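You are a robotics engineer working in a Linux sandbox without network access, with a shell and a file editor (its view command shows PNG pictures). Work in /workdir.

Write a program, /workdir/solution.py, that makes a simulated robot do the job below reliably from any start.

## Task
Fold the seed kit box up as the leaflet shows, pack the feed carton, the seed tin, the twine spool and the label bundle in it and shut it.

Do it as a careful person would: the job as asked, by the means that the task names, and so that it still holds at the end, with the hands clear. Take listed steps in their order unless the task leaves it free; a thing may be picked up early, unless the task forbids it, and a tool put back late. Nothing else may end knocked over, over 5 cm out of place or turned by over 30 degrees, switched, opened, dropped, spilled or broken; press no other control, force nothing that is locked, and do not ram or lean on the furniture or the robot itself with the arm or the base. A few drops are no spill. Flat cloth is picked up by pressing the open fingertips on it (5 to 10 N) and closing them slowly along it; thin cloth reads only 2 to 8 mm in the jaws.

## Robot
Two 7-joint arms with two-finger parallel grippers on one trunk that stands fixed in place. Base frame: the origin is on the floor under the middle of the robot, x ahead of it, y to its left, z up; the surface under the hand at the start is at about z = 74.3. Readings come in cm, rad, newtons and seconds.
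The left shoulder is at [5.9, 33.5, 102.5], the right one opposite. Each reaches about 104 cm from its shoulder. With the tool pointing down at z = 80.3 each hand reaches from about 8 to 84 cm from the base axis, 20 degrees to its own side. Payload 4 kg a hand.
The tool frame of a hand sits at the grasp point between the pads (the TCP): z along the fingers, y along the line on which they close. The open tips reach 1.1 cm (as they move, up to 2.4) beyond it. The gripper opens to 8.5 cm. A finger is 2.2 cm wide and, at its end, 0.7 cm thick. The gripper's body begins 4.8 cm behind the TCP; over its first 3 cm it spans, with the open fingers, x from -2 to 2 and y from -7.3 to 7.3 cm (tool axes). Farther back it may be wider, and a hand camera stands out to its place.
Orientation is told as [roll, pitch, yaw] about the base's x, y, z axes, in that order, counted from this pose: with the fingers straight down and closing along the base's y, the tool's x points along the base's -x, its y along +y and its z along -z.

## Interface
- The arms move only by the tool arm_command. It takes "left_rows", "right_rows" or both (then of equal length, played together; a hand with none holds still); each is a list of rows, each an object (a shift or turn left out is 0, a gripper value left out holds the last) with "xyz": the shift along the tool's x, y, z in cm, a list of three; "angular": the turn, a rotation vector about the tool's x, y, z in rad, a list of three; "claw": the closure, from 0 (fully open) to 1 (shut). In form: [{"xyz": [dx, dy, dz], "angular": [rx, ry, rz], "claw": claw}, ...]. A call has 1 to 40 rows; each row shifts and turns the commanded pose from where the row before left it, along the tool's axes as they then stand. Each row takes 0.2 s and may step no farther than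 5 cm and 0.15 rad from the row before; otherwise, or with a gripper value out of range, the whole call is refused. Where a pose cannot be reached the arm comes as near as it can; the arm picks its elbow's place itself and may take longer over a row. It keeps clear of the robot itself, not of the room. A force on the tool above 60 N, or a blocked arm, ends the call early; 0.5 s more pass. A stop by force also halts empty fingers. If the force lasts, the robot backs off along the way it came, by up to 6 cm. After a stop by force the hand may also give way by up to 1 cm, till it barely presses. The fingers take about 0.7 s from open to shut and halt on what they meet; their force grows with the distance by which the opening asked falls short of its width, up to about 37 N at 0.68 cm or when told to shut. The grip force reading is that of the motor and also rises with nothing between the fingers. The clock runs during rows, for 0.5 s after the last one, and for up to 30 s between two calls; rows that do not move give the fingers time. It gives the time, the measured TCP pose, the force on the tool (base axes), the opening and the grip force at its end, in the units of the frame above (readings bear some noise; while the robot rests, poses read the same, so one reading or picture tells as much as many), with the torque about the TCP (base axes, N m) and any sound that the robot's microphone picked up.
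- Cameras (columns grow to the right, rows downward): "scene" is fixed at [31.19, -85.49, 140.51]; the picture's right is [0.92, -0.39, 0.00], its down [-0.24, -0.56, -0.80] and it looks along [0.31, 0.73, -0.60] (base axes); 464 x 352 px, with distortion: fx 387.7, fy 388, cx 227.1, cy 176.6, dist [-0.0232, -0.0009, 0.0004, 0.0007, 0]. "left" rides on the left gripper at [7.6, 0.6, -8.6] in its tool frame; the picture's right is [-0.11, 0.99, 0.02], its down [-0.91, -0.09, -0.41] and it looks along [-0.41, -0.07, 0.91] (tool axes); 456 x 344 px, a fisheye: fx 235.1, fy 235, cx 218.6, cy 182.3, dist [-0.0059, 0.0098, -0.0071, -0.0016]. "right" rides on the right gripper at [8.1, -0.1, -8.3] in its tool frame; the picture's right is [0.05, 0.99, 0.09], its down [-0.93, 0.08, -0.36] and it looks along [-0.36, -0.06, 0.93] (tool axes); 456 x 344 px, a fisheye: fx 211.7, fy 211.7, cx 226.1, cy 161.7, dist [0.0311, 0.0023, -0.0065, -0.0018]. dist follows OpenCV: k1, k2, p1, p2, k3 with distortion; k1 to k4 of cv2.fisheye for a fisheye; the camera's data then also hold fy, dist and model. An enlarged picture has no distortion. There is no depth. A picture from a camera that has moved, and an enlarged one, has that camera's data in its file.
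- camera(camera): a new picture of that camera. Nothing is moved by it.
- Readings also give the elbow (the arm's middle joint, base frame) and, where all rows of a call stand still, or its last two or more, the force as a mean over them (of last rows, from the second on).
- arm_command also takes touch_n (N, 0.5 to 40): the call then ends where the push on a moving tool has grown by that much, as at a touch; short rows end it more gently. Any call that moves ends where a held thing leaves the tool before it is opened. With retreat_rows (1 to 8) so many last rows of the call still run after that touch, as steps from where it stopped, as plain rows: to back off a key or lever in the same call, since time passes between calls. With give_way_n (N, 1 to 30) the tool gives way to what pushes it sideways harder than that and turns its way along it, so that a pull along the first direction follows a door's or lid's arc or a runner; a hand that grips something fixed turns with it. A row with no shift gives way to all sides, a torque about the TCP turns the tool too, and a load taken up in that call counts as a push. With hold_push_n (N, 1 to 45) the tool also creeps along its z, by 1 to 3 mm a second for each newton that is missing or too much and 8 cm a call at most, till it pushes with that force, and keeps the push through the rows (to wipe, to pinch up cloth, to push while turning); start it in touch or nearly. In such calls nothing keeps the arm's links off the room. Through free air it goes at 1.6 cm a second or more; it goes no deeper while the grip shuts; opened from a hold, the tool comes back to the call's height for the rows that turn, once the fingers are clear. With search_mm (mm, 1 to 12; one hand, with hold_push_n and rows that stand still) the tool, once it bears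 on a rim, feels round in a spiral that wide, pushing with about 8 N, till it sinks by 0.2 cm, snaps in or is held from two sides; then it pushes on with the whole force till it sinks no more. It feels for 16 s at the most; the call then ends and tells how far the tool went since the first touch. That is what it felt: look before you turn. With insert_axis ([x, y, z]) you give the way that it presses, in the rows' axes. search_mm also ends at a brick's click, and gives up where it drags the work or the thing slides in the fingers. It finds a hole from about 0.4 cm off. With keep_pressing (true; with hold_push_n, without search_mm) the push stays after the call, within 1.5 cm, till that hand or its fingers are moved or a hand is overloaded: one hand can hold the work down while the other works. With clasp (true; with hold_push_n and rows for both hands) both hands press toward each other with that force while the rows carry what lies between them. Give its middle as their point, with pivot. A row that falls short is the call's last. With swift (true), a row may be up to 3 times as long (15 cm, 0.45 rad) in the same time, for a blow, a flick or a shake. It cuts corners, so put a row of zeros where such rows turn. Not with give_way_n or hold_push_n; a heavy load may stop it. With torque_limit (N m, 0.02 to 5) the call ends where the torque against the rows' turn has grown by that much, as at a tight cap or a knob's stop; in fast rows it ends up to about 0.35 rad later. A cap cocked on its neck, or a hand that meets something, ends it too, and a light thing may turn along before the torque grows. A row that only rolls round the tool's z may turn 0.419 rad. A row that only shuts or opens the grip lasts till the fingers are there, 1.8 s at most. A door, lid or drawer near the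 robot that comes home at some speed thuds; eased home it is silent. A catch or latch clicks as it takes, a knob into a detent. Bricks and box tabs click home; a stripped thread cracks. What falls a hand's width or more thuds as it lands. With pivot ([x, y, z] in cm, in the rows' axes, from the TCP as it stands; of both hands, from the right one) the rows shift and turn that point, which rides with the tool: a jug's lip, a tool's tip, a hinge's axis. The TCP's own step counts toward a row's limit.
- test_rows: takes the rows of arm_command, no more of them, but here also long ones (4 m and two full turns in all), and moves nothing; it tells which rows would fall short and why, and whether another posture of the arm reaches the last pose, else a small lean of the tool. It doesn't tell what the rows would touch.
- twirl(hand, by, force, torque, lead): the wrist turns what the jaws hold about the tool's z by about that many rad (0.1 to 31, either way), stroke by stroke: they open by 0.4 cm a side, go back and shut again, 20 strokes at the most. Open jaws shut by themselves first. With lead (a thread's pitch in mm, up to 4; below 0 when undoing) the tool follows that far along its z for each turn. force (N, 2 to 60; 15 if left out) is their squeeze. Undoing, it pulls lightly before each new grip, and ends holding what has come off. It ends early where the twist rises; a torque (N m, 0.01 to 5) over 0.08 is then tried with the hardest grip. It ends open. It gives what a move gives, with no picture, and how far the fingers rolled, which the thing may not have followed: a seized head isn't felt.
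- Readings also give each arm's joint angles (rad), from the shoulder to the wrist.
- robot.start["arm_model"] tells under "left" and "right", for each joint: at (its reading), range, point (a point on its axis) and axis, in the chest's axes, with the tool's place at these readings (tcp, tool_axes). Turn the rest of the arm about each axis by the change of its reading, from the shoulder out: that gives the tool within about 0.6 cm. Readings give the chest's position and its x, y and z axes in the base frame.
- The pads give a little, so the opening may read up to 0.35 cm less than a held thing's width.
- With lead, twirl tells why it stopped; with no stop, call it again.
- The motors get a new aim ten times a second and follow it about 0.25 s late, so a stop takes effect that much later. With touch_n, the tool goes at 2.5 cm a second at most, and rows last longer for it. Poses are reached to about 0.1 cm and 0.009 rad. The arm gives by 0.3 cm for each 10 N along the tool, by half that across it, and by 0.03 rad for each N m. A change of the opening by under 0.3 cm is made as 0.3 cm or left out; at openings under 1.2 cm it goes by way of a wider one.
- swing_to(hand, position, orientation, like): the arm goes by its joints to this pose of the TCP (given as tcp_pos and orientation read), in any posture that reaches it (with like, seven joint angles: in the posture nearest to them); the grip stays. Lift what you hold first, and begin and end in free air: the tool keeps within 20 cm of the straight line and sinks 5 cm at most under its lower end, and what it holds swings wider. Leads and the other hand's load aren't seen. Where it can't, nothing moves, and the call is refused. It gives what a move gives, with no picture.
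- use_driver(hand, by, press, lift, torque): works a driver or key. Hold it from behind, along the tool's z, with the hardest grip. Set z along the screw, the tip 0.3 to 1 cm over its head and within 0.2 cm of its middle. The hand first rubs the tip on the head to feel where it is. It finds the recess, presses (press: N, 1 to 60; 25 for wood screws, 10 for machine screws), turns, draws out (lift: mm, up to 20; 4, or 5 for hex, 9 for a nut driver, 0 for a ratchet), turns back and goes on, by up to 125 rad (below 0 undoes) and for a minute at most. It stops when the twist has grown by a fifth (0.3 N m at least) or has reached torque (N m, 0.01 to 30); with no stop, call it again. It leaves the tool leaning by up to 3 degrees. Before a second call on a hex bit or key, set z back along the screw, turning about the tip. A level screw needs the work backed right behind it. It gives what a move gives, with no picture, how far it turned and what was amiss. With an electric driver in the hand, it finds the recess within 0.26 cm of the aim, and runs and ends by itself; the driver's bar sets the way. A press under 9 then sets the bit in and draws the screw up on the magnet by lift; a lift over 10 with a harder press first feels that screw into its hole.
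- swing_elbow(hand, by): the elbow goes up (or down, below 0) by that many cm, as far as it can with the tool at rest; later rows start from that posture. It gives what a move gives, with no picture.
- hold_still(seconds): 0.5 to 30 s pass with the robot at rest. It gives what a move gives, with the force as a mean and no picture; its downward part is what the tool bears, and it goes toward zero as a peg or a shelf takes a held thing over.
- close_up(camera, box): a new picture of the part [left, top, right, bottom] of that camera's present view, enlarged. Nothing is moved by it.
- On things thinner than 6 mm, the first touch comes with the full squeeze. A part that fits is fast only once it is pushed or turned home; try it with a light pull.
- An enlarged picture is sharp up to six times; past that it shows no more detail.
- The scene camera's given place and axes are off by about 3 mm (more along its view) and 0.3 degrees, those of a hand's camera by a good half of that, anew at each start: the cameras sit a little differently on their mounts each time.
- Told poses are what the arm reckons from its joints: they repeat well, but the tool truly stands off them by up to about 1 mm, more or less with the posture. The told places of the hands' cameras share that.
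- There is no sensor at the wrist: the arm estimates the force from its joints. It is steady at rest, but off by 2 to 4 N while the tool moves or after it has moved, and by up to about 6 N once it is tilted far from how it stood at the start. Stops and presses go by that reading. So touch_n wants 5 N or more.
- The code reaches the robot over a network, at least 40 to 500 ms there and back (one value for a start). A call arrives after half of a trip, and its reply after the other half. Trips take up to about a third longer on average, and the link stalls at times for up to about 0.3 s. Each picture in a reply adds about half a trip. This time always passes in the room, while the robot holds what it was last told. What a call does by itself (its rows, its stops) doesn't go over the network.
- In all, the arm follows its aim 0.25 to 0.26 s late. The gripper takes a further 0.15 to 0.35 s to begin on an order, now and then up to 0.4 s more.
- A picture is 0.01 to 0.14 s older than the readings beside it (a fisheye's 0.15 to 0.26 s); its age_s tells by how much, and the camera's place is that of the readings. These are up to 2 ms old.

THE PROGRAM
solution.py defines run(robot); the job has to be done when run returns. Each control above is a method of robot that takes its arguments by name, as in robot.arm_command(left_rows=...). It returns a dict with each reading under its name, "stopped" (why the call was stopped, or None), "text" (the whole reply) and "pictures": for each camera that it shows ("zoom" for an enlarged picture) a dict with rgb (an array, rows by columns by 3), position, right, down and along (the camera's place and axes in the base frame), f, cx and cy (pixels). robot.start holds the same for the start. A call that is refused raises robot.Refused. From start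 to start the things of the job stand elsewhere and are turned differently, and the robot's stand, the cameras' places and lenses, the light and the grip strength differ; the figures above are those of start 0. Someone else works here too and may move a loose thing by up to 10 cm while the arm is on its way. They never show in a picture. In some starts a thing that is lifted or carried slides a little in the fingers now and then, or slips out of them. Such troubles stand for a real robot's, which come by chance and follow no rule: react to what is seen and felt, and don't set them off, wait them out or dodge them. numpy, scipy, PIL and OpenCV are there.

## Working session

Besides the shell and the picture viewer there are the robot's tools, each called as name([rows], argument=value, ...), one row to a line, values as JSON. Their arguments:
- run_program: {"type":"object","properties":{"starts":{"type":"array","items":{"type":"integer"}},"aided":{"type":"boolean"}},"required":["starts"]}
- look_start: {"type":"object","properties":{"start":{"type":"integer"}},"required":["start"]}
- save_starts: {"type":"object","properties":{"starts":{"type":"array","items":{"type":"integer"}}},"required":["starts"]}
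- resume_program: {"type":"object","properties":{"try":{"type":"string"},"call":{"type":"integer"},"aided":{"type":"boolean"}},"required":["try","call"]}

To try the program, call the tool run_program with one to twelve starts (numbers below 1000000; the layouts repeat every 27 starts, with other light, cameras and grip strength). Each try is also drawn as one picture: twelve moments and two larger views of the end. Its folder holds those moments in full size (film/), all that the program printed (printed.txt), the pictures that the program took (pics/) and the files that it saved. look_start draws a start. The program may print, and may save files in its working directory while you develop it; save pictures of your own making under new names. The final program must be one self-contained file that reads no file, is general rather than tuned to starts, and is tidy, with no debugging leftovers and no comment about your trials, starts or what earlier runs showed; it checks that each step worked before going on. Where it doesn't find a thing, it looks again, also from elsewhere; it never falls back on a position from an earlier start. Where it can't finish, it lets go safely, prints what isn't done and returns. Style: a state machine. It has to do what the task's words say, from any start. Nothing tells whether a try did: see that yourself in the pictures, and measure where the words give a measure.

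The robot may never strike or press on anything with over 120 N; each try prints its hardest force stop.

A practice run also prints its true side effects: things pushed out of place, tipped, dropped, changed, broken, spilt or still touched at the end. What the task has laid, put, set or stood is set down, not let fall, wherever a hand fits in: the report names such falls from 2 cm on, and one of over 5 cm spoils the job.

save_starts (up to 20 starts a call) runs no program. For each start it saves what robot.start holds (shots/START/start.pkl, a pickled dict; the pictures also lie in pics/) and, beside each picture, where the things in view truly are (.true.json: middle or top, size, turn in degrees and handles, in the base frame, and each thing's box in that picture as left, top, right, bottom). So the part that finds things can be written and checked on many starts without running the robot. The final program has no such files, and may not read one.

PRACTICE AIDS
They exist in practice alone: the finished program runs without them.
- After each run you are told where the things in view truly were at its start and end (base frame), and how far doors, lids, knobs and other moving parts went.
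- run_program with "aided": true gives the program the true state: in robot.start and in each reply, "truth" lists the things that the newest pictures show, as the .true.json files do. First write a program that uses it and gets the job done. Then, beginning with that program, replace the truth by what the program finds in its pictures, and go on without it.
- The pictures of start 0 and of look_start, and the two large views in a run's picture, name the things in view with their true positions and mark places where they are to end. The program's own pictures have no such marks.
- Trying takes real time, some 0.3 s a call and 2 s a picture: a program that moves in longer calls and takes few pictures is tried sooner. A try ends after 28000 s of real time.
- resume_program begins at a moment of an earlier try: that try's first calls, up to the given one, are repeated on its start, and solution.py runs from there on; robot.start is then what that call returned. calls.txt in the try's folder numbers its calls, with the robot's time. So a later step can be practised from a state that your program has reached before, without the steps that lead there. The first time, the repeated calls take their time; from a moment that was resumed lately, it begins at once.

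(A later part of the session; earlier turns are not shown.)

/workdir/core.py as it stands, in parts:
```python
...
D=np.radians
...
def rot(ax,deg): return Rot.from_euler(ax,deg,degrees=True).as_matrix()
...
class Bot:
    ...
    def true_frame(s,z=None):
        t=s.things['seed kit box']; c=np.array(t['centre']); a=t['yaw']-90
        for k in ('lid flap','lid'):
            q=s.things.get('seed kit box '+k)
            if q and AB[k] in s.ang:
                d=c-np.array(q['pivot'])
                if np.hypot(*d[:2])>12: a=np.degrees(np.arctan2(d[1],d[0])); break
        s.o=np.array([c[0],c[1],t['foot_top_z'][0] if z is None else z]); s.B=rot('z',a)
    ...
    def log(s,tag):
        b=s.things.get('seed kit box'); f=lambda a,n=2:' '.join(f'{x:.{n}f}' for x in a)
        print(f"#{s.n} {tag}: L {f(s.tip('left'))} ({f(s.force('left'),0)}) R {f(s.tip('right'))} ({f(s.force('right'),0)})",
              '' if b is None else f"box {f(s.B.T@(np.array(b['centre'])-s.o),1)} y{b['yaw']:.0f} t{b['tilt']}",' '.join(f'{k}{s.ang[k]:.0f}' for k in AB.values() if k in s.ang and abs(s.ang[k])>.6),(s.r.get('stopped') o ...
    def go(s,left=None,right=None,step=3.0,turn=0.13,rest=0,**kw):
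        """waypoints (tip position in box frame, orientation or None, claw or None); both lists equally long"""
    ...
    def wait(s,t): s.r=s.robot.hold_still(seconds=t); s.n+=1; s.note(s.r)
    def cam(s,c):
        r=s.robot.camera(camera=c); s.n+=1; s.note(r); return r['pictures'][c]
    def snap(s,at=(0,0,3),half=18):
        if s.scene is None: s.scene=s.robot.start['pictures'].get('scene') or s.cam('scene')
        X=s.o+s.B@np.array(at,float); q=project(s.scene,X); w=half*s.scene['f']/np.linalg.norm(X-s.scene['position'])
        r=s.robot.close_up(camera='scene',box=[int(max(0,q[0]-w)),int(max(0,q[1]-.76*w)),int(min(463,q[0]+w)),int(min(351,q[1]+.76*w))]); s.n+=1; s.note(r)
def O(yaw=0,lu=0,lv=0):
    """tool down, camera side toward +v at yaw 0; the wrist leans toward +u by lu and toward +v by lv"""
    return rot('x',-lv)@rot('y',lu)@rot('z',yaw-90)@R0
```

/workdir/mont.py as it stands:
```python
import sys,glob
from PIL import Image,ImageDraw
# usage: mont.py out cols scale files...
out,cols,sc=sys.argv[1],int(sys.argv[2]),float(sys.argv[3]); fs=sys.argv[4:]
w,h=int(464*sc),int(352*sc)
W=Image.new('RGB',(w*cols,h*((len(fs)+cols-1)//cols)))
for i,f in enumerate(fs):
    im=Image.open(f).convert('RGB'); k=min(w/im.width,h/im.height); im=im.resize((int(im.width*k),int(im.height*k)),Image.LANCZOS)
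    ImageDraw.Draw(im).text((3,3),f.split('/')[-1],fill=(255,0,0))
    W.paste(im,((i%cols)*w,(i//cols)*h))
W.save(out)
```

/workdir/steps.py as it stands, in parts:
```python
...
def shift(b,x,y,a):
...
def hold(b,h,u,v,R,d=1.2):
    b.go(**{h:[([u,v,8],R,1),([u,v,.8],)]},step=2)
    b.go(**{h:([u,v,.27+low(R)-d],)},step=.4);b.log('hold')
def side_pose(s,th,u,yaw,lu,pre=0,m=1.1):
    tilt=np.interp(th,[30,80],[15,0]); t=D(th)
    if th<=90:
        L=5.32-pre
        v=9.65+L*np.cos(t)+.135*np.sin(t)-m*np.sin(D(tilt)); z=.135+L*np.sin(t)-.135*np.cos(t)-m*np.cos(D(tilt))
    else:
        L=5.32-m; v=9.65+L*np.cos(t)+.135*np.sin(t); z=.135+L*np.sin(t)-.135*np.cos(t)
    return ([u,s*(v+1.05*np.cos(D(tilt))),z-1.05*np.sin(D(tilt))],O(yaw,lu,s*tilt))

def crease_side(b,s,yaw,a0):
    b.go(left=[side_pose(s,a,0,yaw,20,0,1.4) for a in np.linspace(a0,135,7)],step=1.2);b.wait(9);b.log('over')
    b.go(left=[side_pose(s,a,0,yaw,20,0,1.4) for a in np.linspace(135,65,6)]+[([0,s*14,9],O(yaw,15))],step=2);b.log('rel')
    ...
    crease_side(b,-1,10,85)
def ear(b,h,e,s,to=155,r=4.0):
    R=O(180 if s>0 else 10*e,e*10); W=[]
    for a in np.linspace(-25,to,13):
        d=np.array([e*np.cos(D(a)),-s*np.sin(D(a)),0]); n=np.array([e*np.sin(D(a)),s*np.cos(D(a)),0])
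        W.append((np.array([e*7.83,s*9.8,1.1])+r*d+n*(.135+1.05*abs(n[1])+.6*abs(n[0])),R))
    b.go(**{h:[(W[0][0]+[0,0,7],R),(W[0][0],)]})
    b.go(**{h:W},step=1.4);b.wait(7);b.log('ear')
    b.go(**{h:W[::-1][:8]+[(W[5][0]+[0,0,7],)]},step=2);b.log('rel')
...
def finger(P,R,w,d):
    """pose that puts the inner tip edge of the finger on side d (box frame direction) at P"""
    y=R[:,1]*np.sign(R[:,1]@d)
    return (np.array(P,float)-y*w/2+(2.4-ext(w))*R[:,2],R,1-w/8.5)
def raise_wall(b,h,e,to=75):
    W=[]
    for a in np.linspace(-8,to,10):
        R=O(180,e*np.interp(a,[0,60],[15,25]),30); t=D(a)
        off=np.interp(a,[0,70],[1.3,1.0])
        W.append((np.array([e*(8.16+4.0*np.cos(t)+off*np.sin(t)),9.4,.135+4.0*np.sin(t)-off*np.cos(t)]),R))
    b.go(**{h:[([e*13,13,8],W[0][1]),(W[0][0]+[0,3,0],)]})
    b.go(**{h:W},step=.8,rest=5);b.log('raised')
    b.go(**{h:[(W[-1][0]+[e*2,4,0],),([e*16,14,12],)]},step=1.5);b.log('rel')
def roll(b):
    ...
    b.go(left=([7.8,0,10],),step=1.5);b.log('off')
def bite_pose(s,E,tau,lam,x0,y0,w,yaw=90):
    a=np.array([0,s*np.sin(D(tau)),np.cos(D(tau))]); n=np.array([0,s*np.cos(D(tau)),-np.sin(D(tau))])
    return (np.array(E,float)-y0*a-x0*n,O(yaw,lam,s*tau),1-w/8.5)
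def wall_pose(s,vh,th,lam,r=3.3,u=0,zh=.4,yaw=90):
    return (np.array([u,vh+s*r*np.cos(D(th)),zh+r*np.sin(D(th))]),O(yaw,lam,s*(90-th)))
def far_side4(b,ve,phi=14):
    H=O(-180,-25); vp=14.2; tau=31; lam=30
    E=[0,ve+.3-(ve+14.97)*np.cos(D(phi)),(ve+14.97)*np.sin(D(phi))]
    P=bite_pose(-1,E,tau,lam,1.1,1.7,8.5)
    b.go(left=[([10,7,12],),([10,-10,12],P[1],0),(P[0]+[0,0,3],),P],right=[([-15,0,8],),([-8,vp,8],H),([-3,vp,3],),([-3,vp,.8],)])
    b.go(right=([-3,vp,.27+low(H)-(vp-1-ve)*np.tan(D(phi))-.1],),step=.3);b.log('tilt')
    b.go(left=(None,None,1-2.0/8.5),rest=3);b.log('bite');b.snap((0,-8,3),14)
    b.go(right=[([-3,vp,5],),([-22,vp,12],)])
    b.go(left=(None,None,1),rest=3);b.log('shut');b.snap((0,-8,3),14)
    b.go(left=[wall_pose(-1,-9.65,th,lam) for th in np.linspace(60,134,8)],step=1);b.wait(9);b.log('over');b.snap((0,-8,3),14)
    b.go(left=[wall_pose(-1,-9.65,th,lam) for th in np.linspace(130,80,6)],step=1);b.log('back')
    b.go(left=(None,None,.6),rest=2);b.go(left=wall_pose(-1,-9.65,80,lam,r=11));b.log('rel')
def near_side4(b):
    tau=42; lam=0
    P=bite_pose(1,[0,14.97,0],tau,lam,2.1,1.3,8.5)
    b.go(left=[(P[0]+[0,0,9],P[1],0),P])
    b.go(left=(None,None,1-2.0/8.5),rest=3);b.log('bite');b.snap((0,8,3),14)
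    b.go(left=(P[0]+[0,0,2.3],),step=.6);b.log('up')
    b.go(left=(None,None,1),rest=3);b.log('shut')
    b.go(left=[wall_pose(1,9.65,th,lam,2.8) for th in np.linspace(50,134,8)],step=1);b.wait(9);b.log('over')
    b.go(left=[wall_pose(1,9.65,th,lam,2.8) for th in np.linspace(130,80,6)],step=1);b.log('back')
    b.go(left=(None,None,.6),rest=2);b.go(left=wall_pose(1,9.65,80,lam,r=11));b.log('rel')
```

resume_program(try="018_start17", call=6, aided=true)

```text
start 17: the program ran to its end; ended at 70 s after 22 calls; force stops 0; side effects: none; picture: runs/023_start17/film.png
truly, at the start (base frame, cm): seed kit box middle [60.4, 3.7, 74.1], turned 163.0 degrees; feed carton middle [70.6, 27.3, 75.0], turned 174.0 degrees; seed kit box inside top [60.4, 3.5, 74.3], turned 163.0 degrees; seed tin middle [48.3, 33.0, 75.0], turned 90.0 degrees; twine spool middle [72.2, -20.5, 74.9], turned 4.0 degrees; label bundle middle [47.0, -36.2, 74.8], turned 128.0 degrees; seed kit box lid flap middle [51.3, -25.9, 74.1], turned to 0.0 degrees (shut 90.0, open 0.0); seed kit box lid middle [54.2, -16.5, 74.1], turned to 0.0 degrees (shut 90.0, open 0.0); seed kit box right lid wing middle [43.4, -13.5, 74.1], turned to 0.0 degrees (shut 90.0, open 0.0); seed kit box right front ear middle [51.8, 17.6, 74.1], turned to -0.0 degrees (shut 90.0, open 0.0); seed kit box left lid wing middle [64.9, -20.1, 74.1], turned to 0.0 degrees (shut 90.0, open 0.0); seed kit box back wall middle [57.2, -6.7, 74.1], turned to -0.0 degrees (shut 90.0, open 0.0); seed kit box right side middle [48.6, 7.3, 74.1], turned to 0.0 degrees (shut 90.0, open 0.0); seed kit box inner wall middle [65.3, 19.7, 74.1], turned to -0.0 degrees (shut 90.0, open 0.0); seed kit box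 wall top middle [64.5, 16.9, 74.1], turned to -0.0 degrees (shut 90.0, open 0.0); seed kit box front wall middle [63.6, 14.0, 74.1], turned to -0.0 degrees (shut 90.0, open 0.0)
truly, at the end (base frame, cm): seed kit box middle [53.3, 2.4, 74.1], turned 175.0 degrees; feed carton middle [70.6, 27.3, 75.0], turned 174.0 degrees; seed kit box inside top [53.3, 2.2, 74.3], turned 175.0 degrees; seed tin middle [48.3, 33.0, 75.0], turned 90.0 degrees; twine spool middle [72.2, -20.5, 74.9], turned 4.0 degrees; label bundle middle [47.0, -36.2, 74.8], turned 128.0 degrees; seed kit box right side middle [41.1, 3.4, 74.1], turned to -0.0 degrees (shut 90.0, open 0.0); seed kit box right back ear middle [40.2, -7.3, 74.1], turned to -0.1 degrees (shut 90.0, open 0.0); seed kit box right front ear middle [42.0, 14.1, 74.1], turned to 0.4 degrees (shut 90.0, open 0.0); seed kit box right lid wing middle [40.4, -18.1, 74.1], turned to -0.1 degrees (shut 90.0, open 0.0); seed kit box back wall middle [52.4, -8.4, 74.1], turned to -0.2 degrees (shut 90.0, open 0.0); seed kit box front wall middle [54.2, 13.2, 74.1], turned to 0.3 degrees (shut 90.0, open 0.0); seed kit box wall top middle [54.5, 16.1, 74.1], turned to -0.0 degrees (shut 90.0, open 0.0); seed kit box lid middle [51.6, -18.7, 74.1], turned to 0.2 degrees (shut 90.0, open 0.0); seed kit box inner wall middle [54.7, 19.1, 74.1], turned to -0.0 degrees (shut 90.0, open 0.0); seed kit box lid flap middle [50.8, -28.5, 74.1], turned to 0.0 degrees (shut 90.0, open 0.0)
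truly, parts that move: seed kit box lid flap turns from 90 (shut) to 0 (open) degrees: 0 at the start, 0 to 0 on the way, 0 at the end; seed kit box lid turns from 90 (shut) to 0 (open) degrees: 0 at the start, 0 to 0.2 on the way, 0.2 at the end; seed kit box right lid wing turns from 90 (shut) to 0 (open) degrees: 0 at the start, -0.1 to 0 on the way, -0.1 at the end; seed kit box right front ear turns from 90 (shut) to 0 (open) degrees: -0 at the start, -0 to 0.4 on the way, 0.4 at the end; seed kit box left lid wing turns from 90 (shut) to 0 (open) degrees: 0 at the start, 0 to 0 on the way, 0 at the end; seed kit box back wall turns from 90 (shut) to 0 (open) degrees: -0 at the start, -0.2 to 0.2 on the way, -0.2 at the end; seed kit box right side turns from 90 (shut) to 0 (open) degrees: 0 at the start, -3.8 to 3.3 on the way, -0 at the end; seed kit box inner wall turns from 90 (shut) to 0 (open) degrees: -0 at the start, -0 to -0 on the way, -0 at the end
#3 tilt: L 0.03 -12.19 4.62 (2 -0 1) R -3.10 14.19 -0.96 (-1 -0 1) box 0.1 0.4 2.1 y176 t15 Rs-2 
#4 bite: L 0.07 -12.22 4.65 (2 -2 3) R -3.11 14.24 -0.93 (-1 1 1) box 0.1 0.4 1.9 y176 t13 Ls6 Rs-4 
#8 shut: L 0.06 -12.27 4.59 (1 -1 2) R -22.02 14.23 12.10 (-0 1 -2) box 0.1 -0.8 0.8 y176 t5 Ls53 
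#11 over: L -0.03 -7.46 2.78 (0 2 -0) R -22.02 14.23 12.10 (-2 1 -1) box -0.1 -0.2 0.1 y176 t0 Ls133 Rs-1 
#13 back: L -0.00 -10.35 3.65 (2 0 3) R -22.02 14.23 12.11 (-2 1 -1) box -0.1 -0.1 0.1 y176 t0 Ls80 
#15 rel: L -0.07 -11.67 11.28 (1 1 1) R -22.02 14.23 12.10 (-2 1 -1) box -0.1 -0.0 0.1 y176 t0 Ls78 
#17 bite: L 0.01 12.43 0.46 (-1 -0 -2) R -21.86 14.33 12.10 (-1 -0 -2) box -0.1 -1.3 0.3 y176 t1  
#19 up: L -0.02 12.54 2.73 (-0 1 -2) R -21.86 14.33 12.10 (-1 -0 -2) box -0.2 -1.4 1.1 y176 t5  
#20 shut: L -0.00 12.50 2.73 (-0 1 -2) R -21.86 14.33 12.10 (-1 -0 -2) box -0.3 -2.0 1.2 y175 t6 Rs3 
#21 ABORT: L -0.01 10.56 3.01 (1 -1 -1) R -21.86 14.33 12.10 (-2 -1 -2) box -0.3 -5.1 0.1 y175 t0  stopped in row 6 (left hand): the held thing left the tool; the commanded pose is now the measured one
```

```bash
cd /workdir
python3 - <<'EOF'
s=open('steps.py').read()
i=s.index('def near_side4')
s=s[:i]+'''def near_side4(b,goal):
    tau=42; lam=0
    P=bite_pose(1,[0,14.97,0],tau,lam,2.1,1.3,8.5)
    b.go(left=[(P[0]+[4,0,10],P[1],0),(P[0]+[0,0,9],),P])
    hold(b,'right',-3,-1,O(-180,-25),.6)
    b.go(left=(None,None,1-4.0/8.5),rest=3);b.log('bite')
    b.go(left=wall_pose(1,9.65,48,lam,2.6,zh=.2),step=.5);b.log('up')
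    b.go(left=(None,None,1),rest=3);b.log('shut');print(b.r['left_grip_width'],b.r['left_grasp_force'],b.r['right_grip_width'],b.r['right_grasp_force'])
    b.go(right=[([-3,-1,8],),([-20,0,12],)])
    b.go(left=[wall_pose(1,9.65,th,lam,2.6) for th in np.linspace(50,134,8)],step=1);b.wait(9);b.log('over')
    b.go(left=[wall_pose(1,9.65,th,lam,2.6) for th in np.linspace(130,80,6)],step=1);b.log('back')
    b.o=np.array([goal[0],goal[1],b.o[2]]);b.B=rot('z',goal[2])
    b.go(left=wall_pose(1,9.65,80,lam,2.6),step=.8,turn=.04)
    b.go(left=(None,None,.6),rest=2);b.go(left=wall_pose(1,9.65,80,lam,r=11));b.log('rel')
def ears(b):
    b.go(left=([14,5,10],None,1))
    hold(b,'right',-5,0,O(180,-30))
    ear(b,'left',1,-1);ear(b,'left',1,1)
    b.go(right=[([-5,0,8],),([-14,3,9],)])
    hold(b,'left',5,0,O(180,30))
    ear(b,'right',-1,-1);ear(b,'right',-1,1)
    b.go(left=[([5,0,8],),([14,3,9],)])
    b.snap((0,0,0),18);b.log('free')
'''
s=s.replace("b.log('bite');b.snap((0,-8,3),14)","b.log('bite')").replace("b.log('shut');b.snap((0,-8,3),14)","b.log('shut')").replace("b.log('over');b.snap((0,-8,3),14)","b.log('over')").replace("1-2.0/8.5","1-1.5/8.5")
open('steps.py','w').write(s)
EOF
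cat > exp.py <<'EOF'
def main(b):
    b.true_frame()
    shift(b,47.8,3,87)
    b.true_frame()
    far_side4(b,b.o[0]-40.4)
    b.true_frame()
    near_side4(b,(51.5,3,90))
    b.true_frame()
    ears(b)
EOF
cat core.py steps.py exp.py > solution.py
```

```text
(no output)
```

run_program(starts=[17], aided=true)

```text
start 17: the program ran to its end; ended at 195 s after 53 calls; force stops 0; side effects: none; picture: runs/024_start17/film.png
truly, at the start (base frame, cm): seed kit box middle [60.4, 3.7, 74.1], turned 163.0 degrees; feed carton middle [70.6, 27.3, 75.0], turned 174.0 degrees; seed kit box inside top [60.4, 3.5, 74.3], turned 163.0 degrees; seed tin middle [48.3, 33.0, 75.0], turned 90.0 degrees; twine spool middle [72.2, -20.5, 74.9], turned 4.0 degrees; label bundle middle [47.0, -36.2, 74.8], turned 128.0 degrees; seed kit box lid flap middle [51.3, -25.9, 74.1], turned to 0.0 degrees (shut 90.0, open 0.0); seed kit box lid middle [54.2, -16.5, 74.1], turned to 0.0 degrees (shut 90.0, open 0.0); seed kit box right lid wing middle [43.4, -13.5, 74.1], turned to 0.0 degrees (shut 90.0, open 0.0); seed kit box right front ear middle [51.8, 17.6, 74.1], turned to -0.0 degrees (shut 90.0, open 0.0); seed kit box left lid wing middle [64.9, -20.1, 74.1], turned to 0.0 degrees (shut 90.0, open 0.0); seed kit box back wall middle [57.2, -6.7, 74.1], turned to -0.0 degrees (shut 90.0, open 0.0); seed kit box right side middle [48.6, 7.3, 74.1], turned to 0.0 degrees (shut 90.0, open 0.0); seed kit box inner wall middle [65.3, 19.7, 74.1], turned to -0.0 degrees (shut 90.0, open 0.0); seed kit box wall top middle [64.5, 16.9, 74.1], turned to -0.0 degrees (shut 90.0, open 0.0); seed kit box front wall middle [63.6, 14.0, 74.1], turned to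 -0.0 degrees (shut 90.0, open 0.0)
truly, at the end (base frame, cm): seed kit box middle [51.8, 3.1, 74.1], turned -180.0 degrees; feed carton middle [70.6, 27.3, 75.0], turned 174.0 degrees; seed kit box inside top [51.8, 2.9, 74.3], turned -180.0 degrees; seed tin middle [48.3, 33.0, 75.0], turned 90.0 degrees; twine spool middle [72.2, -20.5, 74.9], turned 4.0 degrees; label bundle middle [47.0, -36.2, 74.8], turned 128.0 degrees; seed kit box right back ear middle [44.3, -4.6, 77.4], turned to 91.8 degrees (shut 90.0, open 0.0); seed kit box wall top middle [51.7, 16.9, 74.1], turned to -0.0 degrees (shut 90.0, open 0.0); seed kit box right front ear middle [44.2, 10.8, 77.4], turned to 92.2 degrees (shut 90.0, open 0.0); seed kit box inner wall middle [51.7, 19.9, 74.2], turned to -0.0 degrees (shut 90.0, open 0.0); seed kit box front wall middle [51.7, 13.9, 74.1], turned to 0.4 degrees (shut 90.0, open 0.0); seed kit box back wall middle [51.8, -7.7, 74.1], turned to -0.0 degrees (shut 90.0, open 0.0); seed kit box right side middle [41.4, 3.1, 76.7], turned to 75.1 degrees (shut 90.0, open 0.0); seed kit box right lid wing middle [40.6, -18.4, 74.1], turned to 0.0 degrees (shut 90.0, open 0.0); seed kit box left front ear middle [59.3, 10.9, 77.5], turned to 90.8 degrees (shut 90.0, open 0.0); seed kit box lid middle [51.8, -18.0, 74.1], turned to 0.0 degrees (shut 90.0, open 0.0)
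truly, parts that move: seed kit box lid flap turns from 90 (shut) to 0 (open) degrees: 0 at the start, 0 to 0 on the way, -0 at the end; seed kit box lid turns from 90 (shut) to 0 (open) degrees: 0 at the start, 0 to 0.2 on the way, 0 at the end; seed kit box right lid wing turns from 90 (shut) to 0 (open) degrees: 0 at the start, -0.1 to 0 on the way, 0 at the end; seed kit box right front ear turns from 90 (shut) to 0 (open) degrees: -0 at the start, -0.3 to 156 on the way, 92.2 at the end; seed kit box left lid wing turns from 90 (shut) to 0 (open) degrees: 0 at the start, 0 to 0.5 on the way, 0.5 at the end; seed kit box back wall turns from 90 (shut) to 0 (open) degrees: -0 at the start, -0.8 to 0.1 on the way, -0 at the end; seed kit box right side turns from 90 (shut) to 0 (open) degrees: 0 at the start, -5 to 133.2 on the way, 75.1 at the end; seed kit box inner wall turns from 90 (shut) to 0 (open) degrees: -0 at the start, -0 to -0 on the way, -0 at the end
0.03 -12.24 4.66 (2 -1 3) R -3.04 14.22 -0.89 (-2 2 2) box -0.0 0.5 1.7 y176 t12 Ls12 Rs-5 
#11 shut: L -0.05 -12.12 4.63 (1 1 2) R -22.00 14.18 12.03 (-0 1 -3) box 0.0 -0.6 0.8 y176 t5 Ls53 
#13 over: L -0.04 -7.34 2.72 (-2 0 -2) R -22.00 14.18 12.03 (-1 1 -3) box -0.1 -0.1 0.1 y176 t0 Ls133 Rs-1 
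#14 back: L -0.03 -10.24 3.68 (1 0 4) R -22.00 14.18 12.04 (-1 1 -3) box -0.1 0.1 0.1 y176 t0 Ls80 
#16 rel: L -0.12 -11.52 11.28 (1 1 0) R -22.00 14.18 12.03 (-1 1 -3) box -0.1 0.1 0.1 y176 t0 Ls79 
#19 hold: L -0.09 12.57 0.47 (-0 0 -2) R -2.97 -1.04 0.35 (-3 2 9) box 0.0 0.0 0.1 y176 t0 Ls78 Rs-1 
#20 bite: L -0.09 12.62 0.43 (-0 2 -2) R -2.95 -1.09 0.36 (-2 2 8) box 0.1 -0.1 0.1 y176 t0 Ls78 Rs-1 
#21 up: L -0.03 11.73 1.98 (-0 5 -5) R -2.99 -1.62 0.42 (-1 -2 5) box 0.0 -0.7 0.2 y176 t0 Ls78 Rs15 
#22 shut: L -0.07 11.45 2.45 (2 3 3) R -2.97 -1.56 0.36 (-1 -3 4) box -0.0 -1.4 0.1 y175 t0 Ls78 Rs38 
0.47 34.9 0.0 27.8
#25 over: L -0.07 7.85 2.33 (2 -1 2) R -20.04 -0.02 12.04 (-1 -1 -0) box 0.1 0.1 0.2 y176 t1 Ls78 Rs133 
#26 back: L -0.10 10.04 3.09 (1 -2 0) R -20.04 -0.02 12.03 (-1 -1 -0) box 0.0 -0.1 0.2 y176 t1 Rs80 
#29 rel: L -0.09 11.50 11.37 (1 -1 -1) R -20.00 4.71 12.03 (-1 -1 -0) box 0.0 -0.1 0.1 y-180 t0 Rs79 
#32 hold: L 13.85 5.03 10.05 (1 -2 -0) R -5.01 0.01 0.33 (-5 7 18) box 0.0 0.0 0.1 y-180 t0 Ls78 Rs79 
#35 ear: L 4.66 -6.84 1.08 (2 -0 -0) R -4.93 -0.06 0.32 (-4 5 17) box 0.1 -0.1 0.1 y-180 t0 Ls75 Rs79 Lfe154 
#36 rel: L 11.32 -7.49 8.02 (1 -1 -1) R -4.92 -0.08 0.31 (-3 5 17) box 0.1 -0.1 0.1 y-180 t0 Ls71 Rs79 Lfe91 
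#39 ear: L 4.74 6.88 1.17 (2 -1 0) R -4.91 -0.14 0.32 (-3 5 16) box 0.1 -0.1 0.1 y-180 t0 Ls71 Rs75 Lfe91 Rfe156 
#40 rel: L 11.29 7.56 8.14 (1 0 -0) R -4.91 -0.14 0.32 (-2 4 16) box 0.2 -0.1 0.1 y-180 t0 Ls71 Rs74 Rfe92 
#43 hold: L 4.87 0.02 0.31 (4 5 20) R -14.02 3.05 9.05 (1 -1 -2) box 0.1 -0.1 0.1 y-180 t0 Ls71 Rs74 Lfe91 Rfe92 
#46 ear: L 4.85 -0.01 0.31 (4 4 20) R -4.79 -6.99 1.22 (-2 1 -2) box 0.1 -0.2 0.1 y-180 t0 Ls74 Rs74 Lfe91 Rfe92 Lbe152 
#47 rel: L 4.85 -0.02 0.31 (3 4 20) R -11.46 -7.60 8.12 (0 -0 -3) box 0.1 -0.2 0.1 y-180 t0 Ls73 Rs74 Lfe91 Rfe92 Lbe90 
#50 ear: L 4.83 -0.04 0.32 (3 4 20) R -4.75 6.85 1.20 (-2 -1 -1) box 0.1 -0.2 0.1 y-180 t0 Ls73 Rs75 Lfe91 Rfe92 Lbe90 Rbe155 
#51 rel: L 4.83 -0.05 0.32 (3 4 20) R -11.38 7.55 8.15 (0 -0 -2) box 0.1 -0.2 0.1 y-180 t0 Ls73 Rs75 Lfe91 Rfe92 Rbe92 
#53 free: L 13.95 2.99 9.05 (1 0 0) R -11.37 7.49 8.07 (-1 0 -2) box 0.1 -0.2 0.1 y-180 t0 Rs75 Lfe91 Rfe92 Rbe92
```

```bash
cd /workdir
python3 - <<'EOF'
s=open('steps.py').read()
s=s.replace("P=bite_pose(1,[0,14.97,0],tau,lam,2.1,1.3,8.5)","P=bite_pose(1,[0,14.97,0],tau,lam,1.6,2.3,8.5)").replace("1-4.0/8.5","1-3.2/8.5")
i=s.index('def side_pose');j=s.index('def ear(')
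s=s[:i]+s[j:]
i=s.index('def raise_wall');j=s.index('def bite_pose')
s=s[:i]+s[j:]
s+='''def pitched(P,a,u0=-8.16):
    Q=rot('y',-a); c=np.array([u0,0,0]); return (c+Q@(np.array(P[0])-c),Q@P[1])
def roll(b):
    U=np.array([1.,0,0])
    G=lambda th,r=2.8,zh=.15: wall_pose(1,9.65,th,-22,r,-2,zh)
    R=O(180,45)
    b.go(right=[([-8,10,12],G(76)[1],.5),G(76,9),G(76)],left=[([24,0,10],R,1),([24,0,5],),([22,0,4],)])
    b.go(right=(None,None,1),rest=3);b.log('pinch')
    b.go(right=[G(88),pitched(G(88,zh=.4),14)],turn=.06);b.log('pitch')
    b.go(left=([16.8,0,1.5],),step=1.5)
    b.go(right=G(88,zh=-.4),turn=.05);b.log('down');b.snap((8,0,3),14)
    W=[finger([u,0,z],R,w,-U) for u,z,w in ((16.2,2.9,0),(15.2,4.5,0),(13.8,5.9,2),(12,7,4),(10,7.7,5),(8,8,5),(6.7,7.9,5))]
    b.go(left=W,step=.8);b.log('up')
    for lam,z,w in ((45,4.4,5),(20,4.3,4.8),(5,4.1,4.3),(0,3,3.5),(0,2.2,2.4),(0,2,1.6),(0,2,.9)):
        b.go(left=finger([8.3,0,z],O(180,lam),w,U),step=.4,turn=.07,rest=2);b.log((lam,z,w))
        if w in (5,4.3,2.4): b.snap((8,0,3),14)
    b.go(left=(None,None,.7),right=(None,None,.7),rest=3);b.log('open')
    b.go(left=([7.8,0,12],),right=G(88,12),step=1.5);b.log('off');b.snap((8,0,3),14)
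'''
open('steps.py','w').write(s)
EOF
cat > exp.py <<'EOF'
def main(b):
    b.cam('scene');b.true_frame()
    roll(b)
EOF
cat core.py steps.py exp.py > solution.py
```

```text
(no output)
```

resume_program(try="024_start17", call=53, aided=true)

```text
start 17: the program ran to its end; ended at 229 s after 20 calls; force stops 0; side effects: kit box front is still touched; kit box right side is still touched; kit box inner is still touched; picture: runs/025_start17/film.png
truly, at the start (base frame, cm): seed kit box middle [60.4, 3.7, 74.1], turned 163.0 degrees; feed carton middle [70.6, 27.3, 75.0], turned 174.0 degrees; seed kit box inside top [60.4, 3.5, 74.3], turned 163.0 degrees; seed tin middle [48.3, 33.0, 75.0], turned 90.0 degrees; twine spool middle [72.2, -20.5, 74.9], turned 4.0 degrees; label bundle middle [47.0, -36.2, 74.8], turned 128.0 degrees; seed kit box lid flap middle [51.3, -25.9, 74.1], turned to 0.0 degrees (shut 90.0, open 0.0); seed kit box lid middle [54.2, -16.5, 74.1], turned to 0.0 degrees (shut 90.0, open 0.0); seed kit box right lid wing middle [43.4, -13.5, 74.1], turned to 0.0 degrees (shut 90.0, open 0.0); seed kit box right front ear middle [51.8, 17.6, 74.1], turned to -0.0 degrees (shut 90.0, open 0.0); seed kit box left lid wing middle [64.9, -20.1, 74.1], turned to 0.0 degrees (shut 90.0, open 0.0); seed kit box back wall middle [57.2, -6.7, 74.1], turned to -0.0 degrees (shut 90.0, open 0.0); seed kit box right side middle [48.6, 7.3, 74.1], turned to 0.0 degrees (shut 90.0, open 0.0); seed kit box inner wall middle [65.3, 19.7, 74.1], turned to -0.0 degrees (shut 90.0, open 0.0); seed kit box wall top middle [64.5, 16.9, 74.1], turned to -0.0 degrees (shut 90.0, open 0.0); seed kit box front wall middle [63.6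, 14.0, 74.1], turned to -0.0 degrees (shut 90.0, open 0.0)
truly, at the end (base frame, cm): seed kit box middle [52.0, 2.9, 74.1], turned 179.0 degrees; feed carton middle [70.6, 27.3, 75.0], turned 174.0 degrees; seed kit box inside top [52.0, 2.7, 74.3], turned 179.0 degrees; seed tin middle [48.3, 33.0, 75.0], turned 90.0 degrees; twine spool middle [72.2, -20.5, 74.9], turned 4.0 degrees; label bundle middle [47.0, -36.2, 74.8], turned 128.0 degrees; seed kit box wall top middle [52.1, 10.8, 79.5], turned to 79.1 degrees (shut 90.0, open 0.0); seed kit box inner wall middle [52.0, 7.9, 79.8], turned to 6.9 degrees (shut 90.0, open 0.0); seed kit box front wall middle [52.1, 11.1, 76.8], turned to 89.0 degrees (shut 90.0, open 0.0); seed kit box right side middle [42.2, 3.0, 76.8], turned to 87.7 degrees (shut 90.0, open 0.0); seed kit box right back ear middle [45.1, -4.8, 76.9], turned to 91.5 degrees (shut 90.0, open 0.0); seed kit box right front ear middle [45.2, 10.6, 76.9], turned to 93.1 degrees (shut 90.0, open 0.0); seed kit box left front ear middle [59.2, 9.6, 77.0], turned to 110.8 degrees (shut 90.0, open 0.0); seed kit box left side middle [61.9, 2.8, 76.8], turned to 85.4 degrees (shut 90.0, open 0.0); seed kit box back wall middle [51.9, -7.9, 74.1], turned to -0.0 degrees (shut 90.0, open 0.0); seed kit box left back ear middle [58.8, -5.0, 77.0], turned to 89.6 degrees (shut 90.0, open 0.0)
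truly, parts that move: seed kit box lid flap turns from 90 (shut) to 0 (open) degrees: 0 at the start, 0 to 0 on the way, -0 at the end; seed kit box lid turns from 90 (shut) to 0 (open) degrees: 0 at the start, 0 to 0.2 on the way, 0 at the end; seed kit box right lid wing turns from 90 (shut) to 0 (open) degrees: 0 at the start, -0.1 to 0.3 on the way, 0.3 at the end; seed kit box right front ear turns from 90 (shut) to 0 (open) degrees: -0 at the start, -0.3 to 156 on the way, 93.1 at the end; seed kit box left lid wing turns from 90 (shut) to 0 (open) degrees: 0 at the start, 0 to 0.5 on the way, 0.5 at the end; seed kit box back wall turns from 90 (shut) to 0 (open) degrees: -0 at the start, -0.8 to 11.4 on the way, -0 at the end; seed kit box right side turns from 90 (shut) to 0 (open) degrees: 0 at the start, -5 to 133.2 on the way, 87.7 at the end; seed kit box inner wall turns from 90 (shut) to 0 (open) degrees: -0 at the start, -0 to 12.7 on the way, 6.9 at the end
#3 pinch: L 21.96 -0.03 3.92 (-1 0 -0) R -1.98 10.35 2.88 (-1 -1 -1) box 0.0 0.0 0.1 y180 t0 Rs76 Lfe91 Rfe92 Lbe90 Rbe92 
#4 pitch: L 21.96 -0.02 3.92 (-0 0 -0) R -3.02 9.72 4.64 (0 -0 -1) box -0.4 -0.0 2.3 y-180 t14 Rs88 Lfe91 Rfe92 Lbe90 Rbe92 B11 
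#6 down: L 16.81 -0.03 1.45 (-0 1 -0) R -2.11 9.71 3.00 (-6 3 12) box -0.3 -0.1 0.6 y179 t3 Rs91 Lfe91 Rfe92 Lbe90 Rbe92 F15 T8 I7 B1 
#9 up: L 8.29 -0.07 6.14 (3 1 3) R -2.02 9.62 2.98 (-6 2 10) box -0.2 -0.2 0.1 y179 t0 Ls73 Rs88 Lfe93 Rfe99 Lbe90 Rbe92 F91 T12 I9 
#10 (45, 4.4, 5): L 6.32 -0.08 6.19 (4 1 5) R -2.01 9.62 2.96 (-5 1 9) box -0.2 -0.2 0.1 y179 t0 Ls73 Rs88 Lfe96 Rfe108 Lbe90 Rbe92 F91 T21 I12 
#12 (20, 4.3, 4.8): L 5.87 -0.05 5.20 (3 1 8) R -2.00 9.62 2.93 (-6 1 9) box -0.2 -0.2 0.1 y179 t0 Ls74 Rs88 Lfe106 Rfe108 Lbe90 Rbe92 F91 T47 I13 
#13 (5, 4.1, 4.3): L 6.19 -0.10 4.50 (5 1 8) R -2.00 9.60 2.92 (-5 2 8) box -0.2 -0.2 0.1 y179 t0 Ls76 Rs88 Lfe108 Rfe111 Lbe90 Rbe92 F91 T52 I11 
#15 (0, 3, 3.5): L 6.48 -0.19 3.99 (4 2 20) R -1.99 9.60 2.90 (-4 1 8) box -0.2 -0.2 0.1 y179 t0 Ls78 Rs88 Lfe110 Rfe109 Lbe90 Rbe92 F91 T59 I11 
#16 (0, 2.2, 2.4): L 7.13 -0.27 3.21 (5 1 17) R -2.00 9.60 2.88 (-6 1 8) box -0.2 -0.2 0.1 y179 t0 Ls86 Rs88 Lfe115 Rfe104 Lbe90 Rbe92 F91 T76 I10 
#18 (0, 2, 1.6): L 7.14 -0.29 3.18 (0 1 20) R -1.99 9.60 2.85 (-2 2 7) box -0.2 -0.2 0.1 y179 t0 Ls86 Rs88 Lfe114 Rfe96 Lbe90 Rbe92 F90 T79 I7 
#19 ABORT: L 7.26 -0.25 3.29 (0 0 2) R -2.01 9.61 2.84 (-3 0 -0) box -0.2 -0.2 0.1 y179 t0 Ls85 Rs88 Lfe111 Rfe93 Lbe90 Rbe92 F89 T79 I7 stopped in row 3 (left hand): the held thing left the tool; the commanded pose is now the measured one
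```

```bash
cd /workdir && python3 mont.py v/m.png 2 1.5 $(ls runs/025_start17/pics/*zoom.png | head -4)
```

```text
(no output)
```

View /workdir/v/m.png

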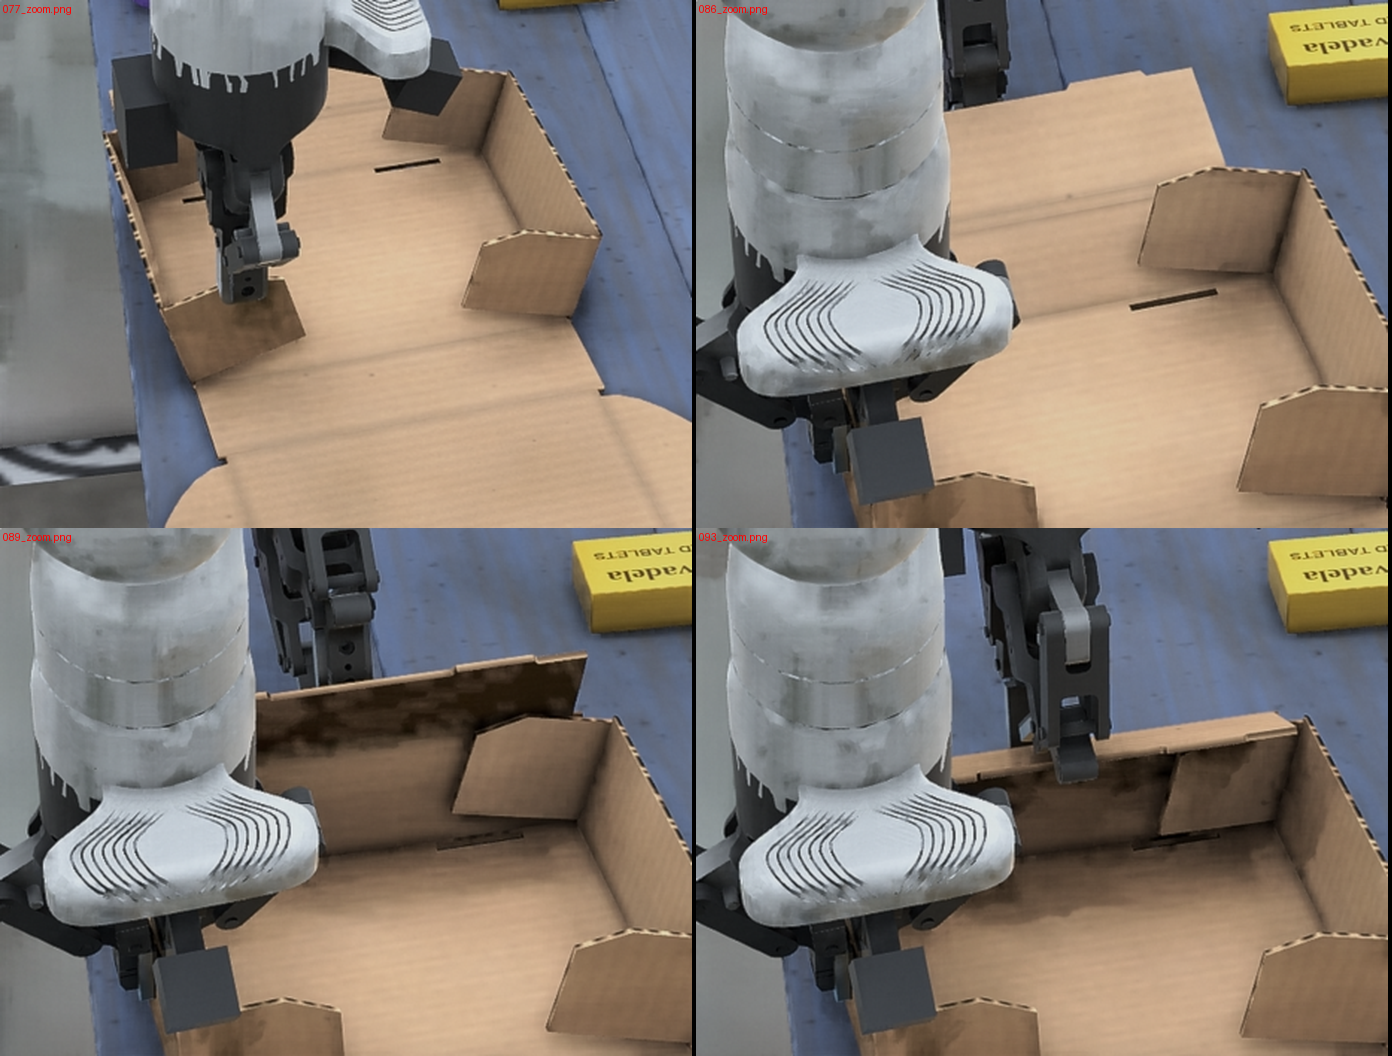

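```bash
cd /workdir && cat runs/016_start17/printed.txt | cut -c1-170 | tail -16; python3 - <<'EOF'
s=open('steps.py').read()
i=s.index('def roll')
s=s[:i]+'''def edge_pose(u,z,lam,e,v=0,yaw=270):
    """closed tip, flat side along v; e=-1: its -u edge at (u,z), e=+1: its +u edge"""
    return ([u-e*1.05*np.cos(D(lam)),v,z+e*1.05*np.sin(D(lam))],O(yaw,lam))
def roll(b):
    G=lambda th,r=2.8,zh=.15: wall_pose(1,9.65,th,-22,r,-2,zh)
    R=O(270,28)
    b.go(right=[([-8,10,12],G(76)[1],.5),G(76,9),G(76)],left=[([24,0,10],R,1),([24,0,5],),([22,0,4],)])
    b.go(right=(None,None,1),rest=3)
    b.go(right=[G(90),pitched(G(90,zh=.4),14)],turn=.06);b.log('pitch')
    b.go(left=edge_pose(17.8,2.0,28,-1),step=1.5)
    b.go(right=G(90,zh=-.4),turn=.05);b.log('down')
    b.go(left=[edge_pose(u,z,28,-1) for u,z in ((16.2,4.6),(14.2,6.7),(12.4,8),(10.3,8.9),(7.9,9.2))],step=.8);b.log('up')
    for P in (edge_pose(5.9,8.6,25,-1),edge_pose(4.6,7.3,15,-1),([3.9,0,5.7],O(270,5))):
        b.go(left=P,step=.5);b.log('top')
    for be in (195,210,230,250,265,274):
        t=D(be); r=np.interp(be,[180,230],[3,3.9])
        b.go(left=edge_pose(7.47+r*np.cos(t)+.135*np.sin(t),5.435+r*np.sin(t)-.135*np.cos(t),np.interp(be,[180,250],[5,-12]),1),step=.4);b.log(be)
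        if be in (195,250): b.snap((8,0,3),14)
    b.go(left=[([4,0,2],),([4,0,12],O(270))],step=1.5);b.log('off')
    b.go(right=(None,None,.7),rest=3);b.go(right=G(88,12),step=1.5);b.log('off');b.snap((8,0,3),14)
'''
open('steps.py','w').write(s)
EOF
cat core.py steps.py exp.py > solution.py
```

```text
#6 w: L 0.02 10.93 4.02 (0 -1 2) R -0.08 -3.92 0.30 (-1 0 14) box -0.0 0.1 0.1 y178 t0 Ls1 Rbe1 
#7 rel: L -0.09 14.86 1.45 (0 -0 -0) R -0.08 -3.92 0.30 (-1 0 14) box -0.0 0.1 0.1 y178 t0 Ls1 Rbe1 
#9 110: L 0.01 9.76 3.93 (1 4 1) R -0.06 -3.86 0.32 (-3 2 13) box -0.0 0.1 0.1 y177 t0 Ls1 Rs108 Rbe1 
#10 rel: L -0.04 14.80 1.39 (1 -0 -0) R -0.06 -3.86 0.32 (-4 2 14) box 0.1 0.1 0.1 y177 t0 Ls1 Rs54 Rbe1 
#12 130: L -0.01 8.49 3.13 (-0 4 2) R -0.05 -3.87 0.32 (-3 2 13) box 0.1 0.1 0.1 y177 t0 Ls1 Rs130 
#13 rel: L -0.01 14.87 1.36 (0 -1 -1) R -0.05 -3.87 0.32 (-3 2 13) box 0.1 0.1 0.1 y177 t0 Ls1 Rs66 
#15 150: L -0.02 7.88 2.55 (3 9 11) R -0.05 -3.91 0.33 (-3 1 12) box 0.0 0.0 0.1 y177 t0 Ls1 Rs142 Rfe-12 Rbe-12 
#16 rel: L 0.04 14.84 1.29 (1 0 -1) R -0.05 -3.91 0.32 (-4 1 12) box 0.0 0.0 0.1 y177 t0 Ls1 Rs74 Rfe-4 Rbe-4 
#18 165: L 0.01 7.60 2.20 (4 14 23) R -0.05 -3.92 0.32 (-3 0 12) box 0.0 0.0 0.1 y177 t0 Ls1 Rs148 Rfe-28 Rbe-28 
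#19 rel: L -0.05 14.82 1.40 (0 -0 -0) R -0.04 -3.94 0.33 (-4 1 12) box 0.0 0.0 0.1 y177 t0 Ls1 Rs80 Rfe-22 Rbe-22 
#21 178: L 0.02 7.19 1.41 (5 12 26) R -0.04 -3.94 0.33 (-3 0 12) box 0.0 0.0 0.1 y177 t0 Ls1 Rs161 Rfe-78 Rbe-78 
#22 rel: L 0.02 14.86 1.32 (0 0 -0) R -0.04 -3.95 0.33 (-4 1 13) box 0.0 0.0 0.1 y177 t0 Ls1 Rs86 Rfe-38 Rbe-38 
#24 178: L -0.02 7.20 1.39 (6 12 27) R -0.04 -3.95 0.33 (-3 -0 12) box 0.0 0.0 0.1 y177 t0 Ls1 Rs161 Rfe-79 Rbe-79 
#25 w: L -0.05 7.11 1.38 (6 11 26) R -0.07 -4.04 0.32 (-3 -1 11) box 0.0 -0.1 0.1 y177 t0 Ls1 Rs162 Rfe-79 Rbe-79 
#26 rel: L -0.05 14.85 1.42 (1 -1 0) R -0.07 -4.05 0.31 (-3 -0 12) box 0.0 -0.1 0.1 y177 t0 Ls1 Rs96 Rfe-45 Rbe-45 
#27 w: L -0.04 14.83 1.39 (1 -0 0) R -0.06 -4.04 0.31 (-3 0 12) box 0.0 -0.1 0.1 y177 t0 Ls1 Rs96 Rfe-45 Rbe-45 
```

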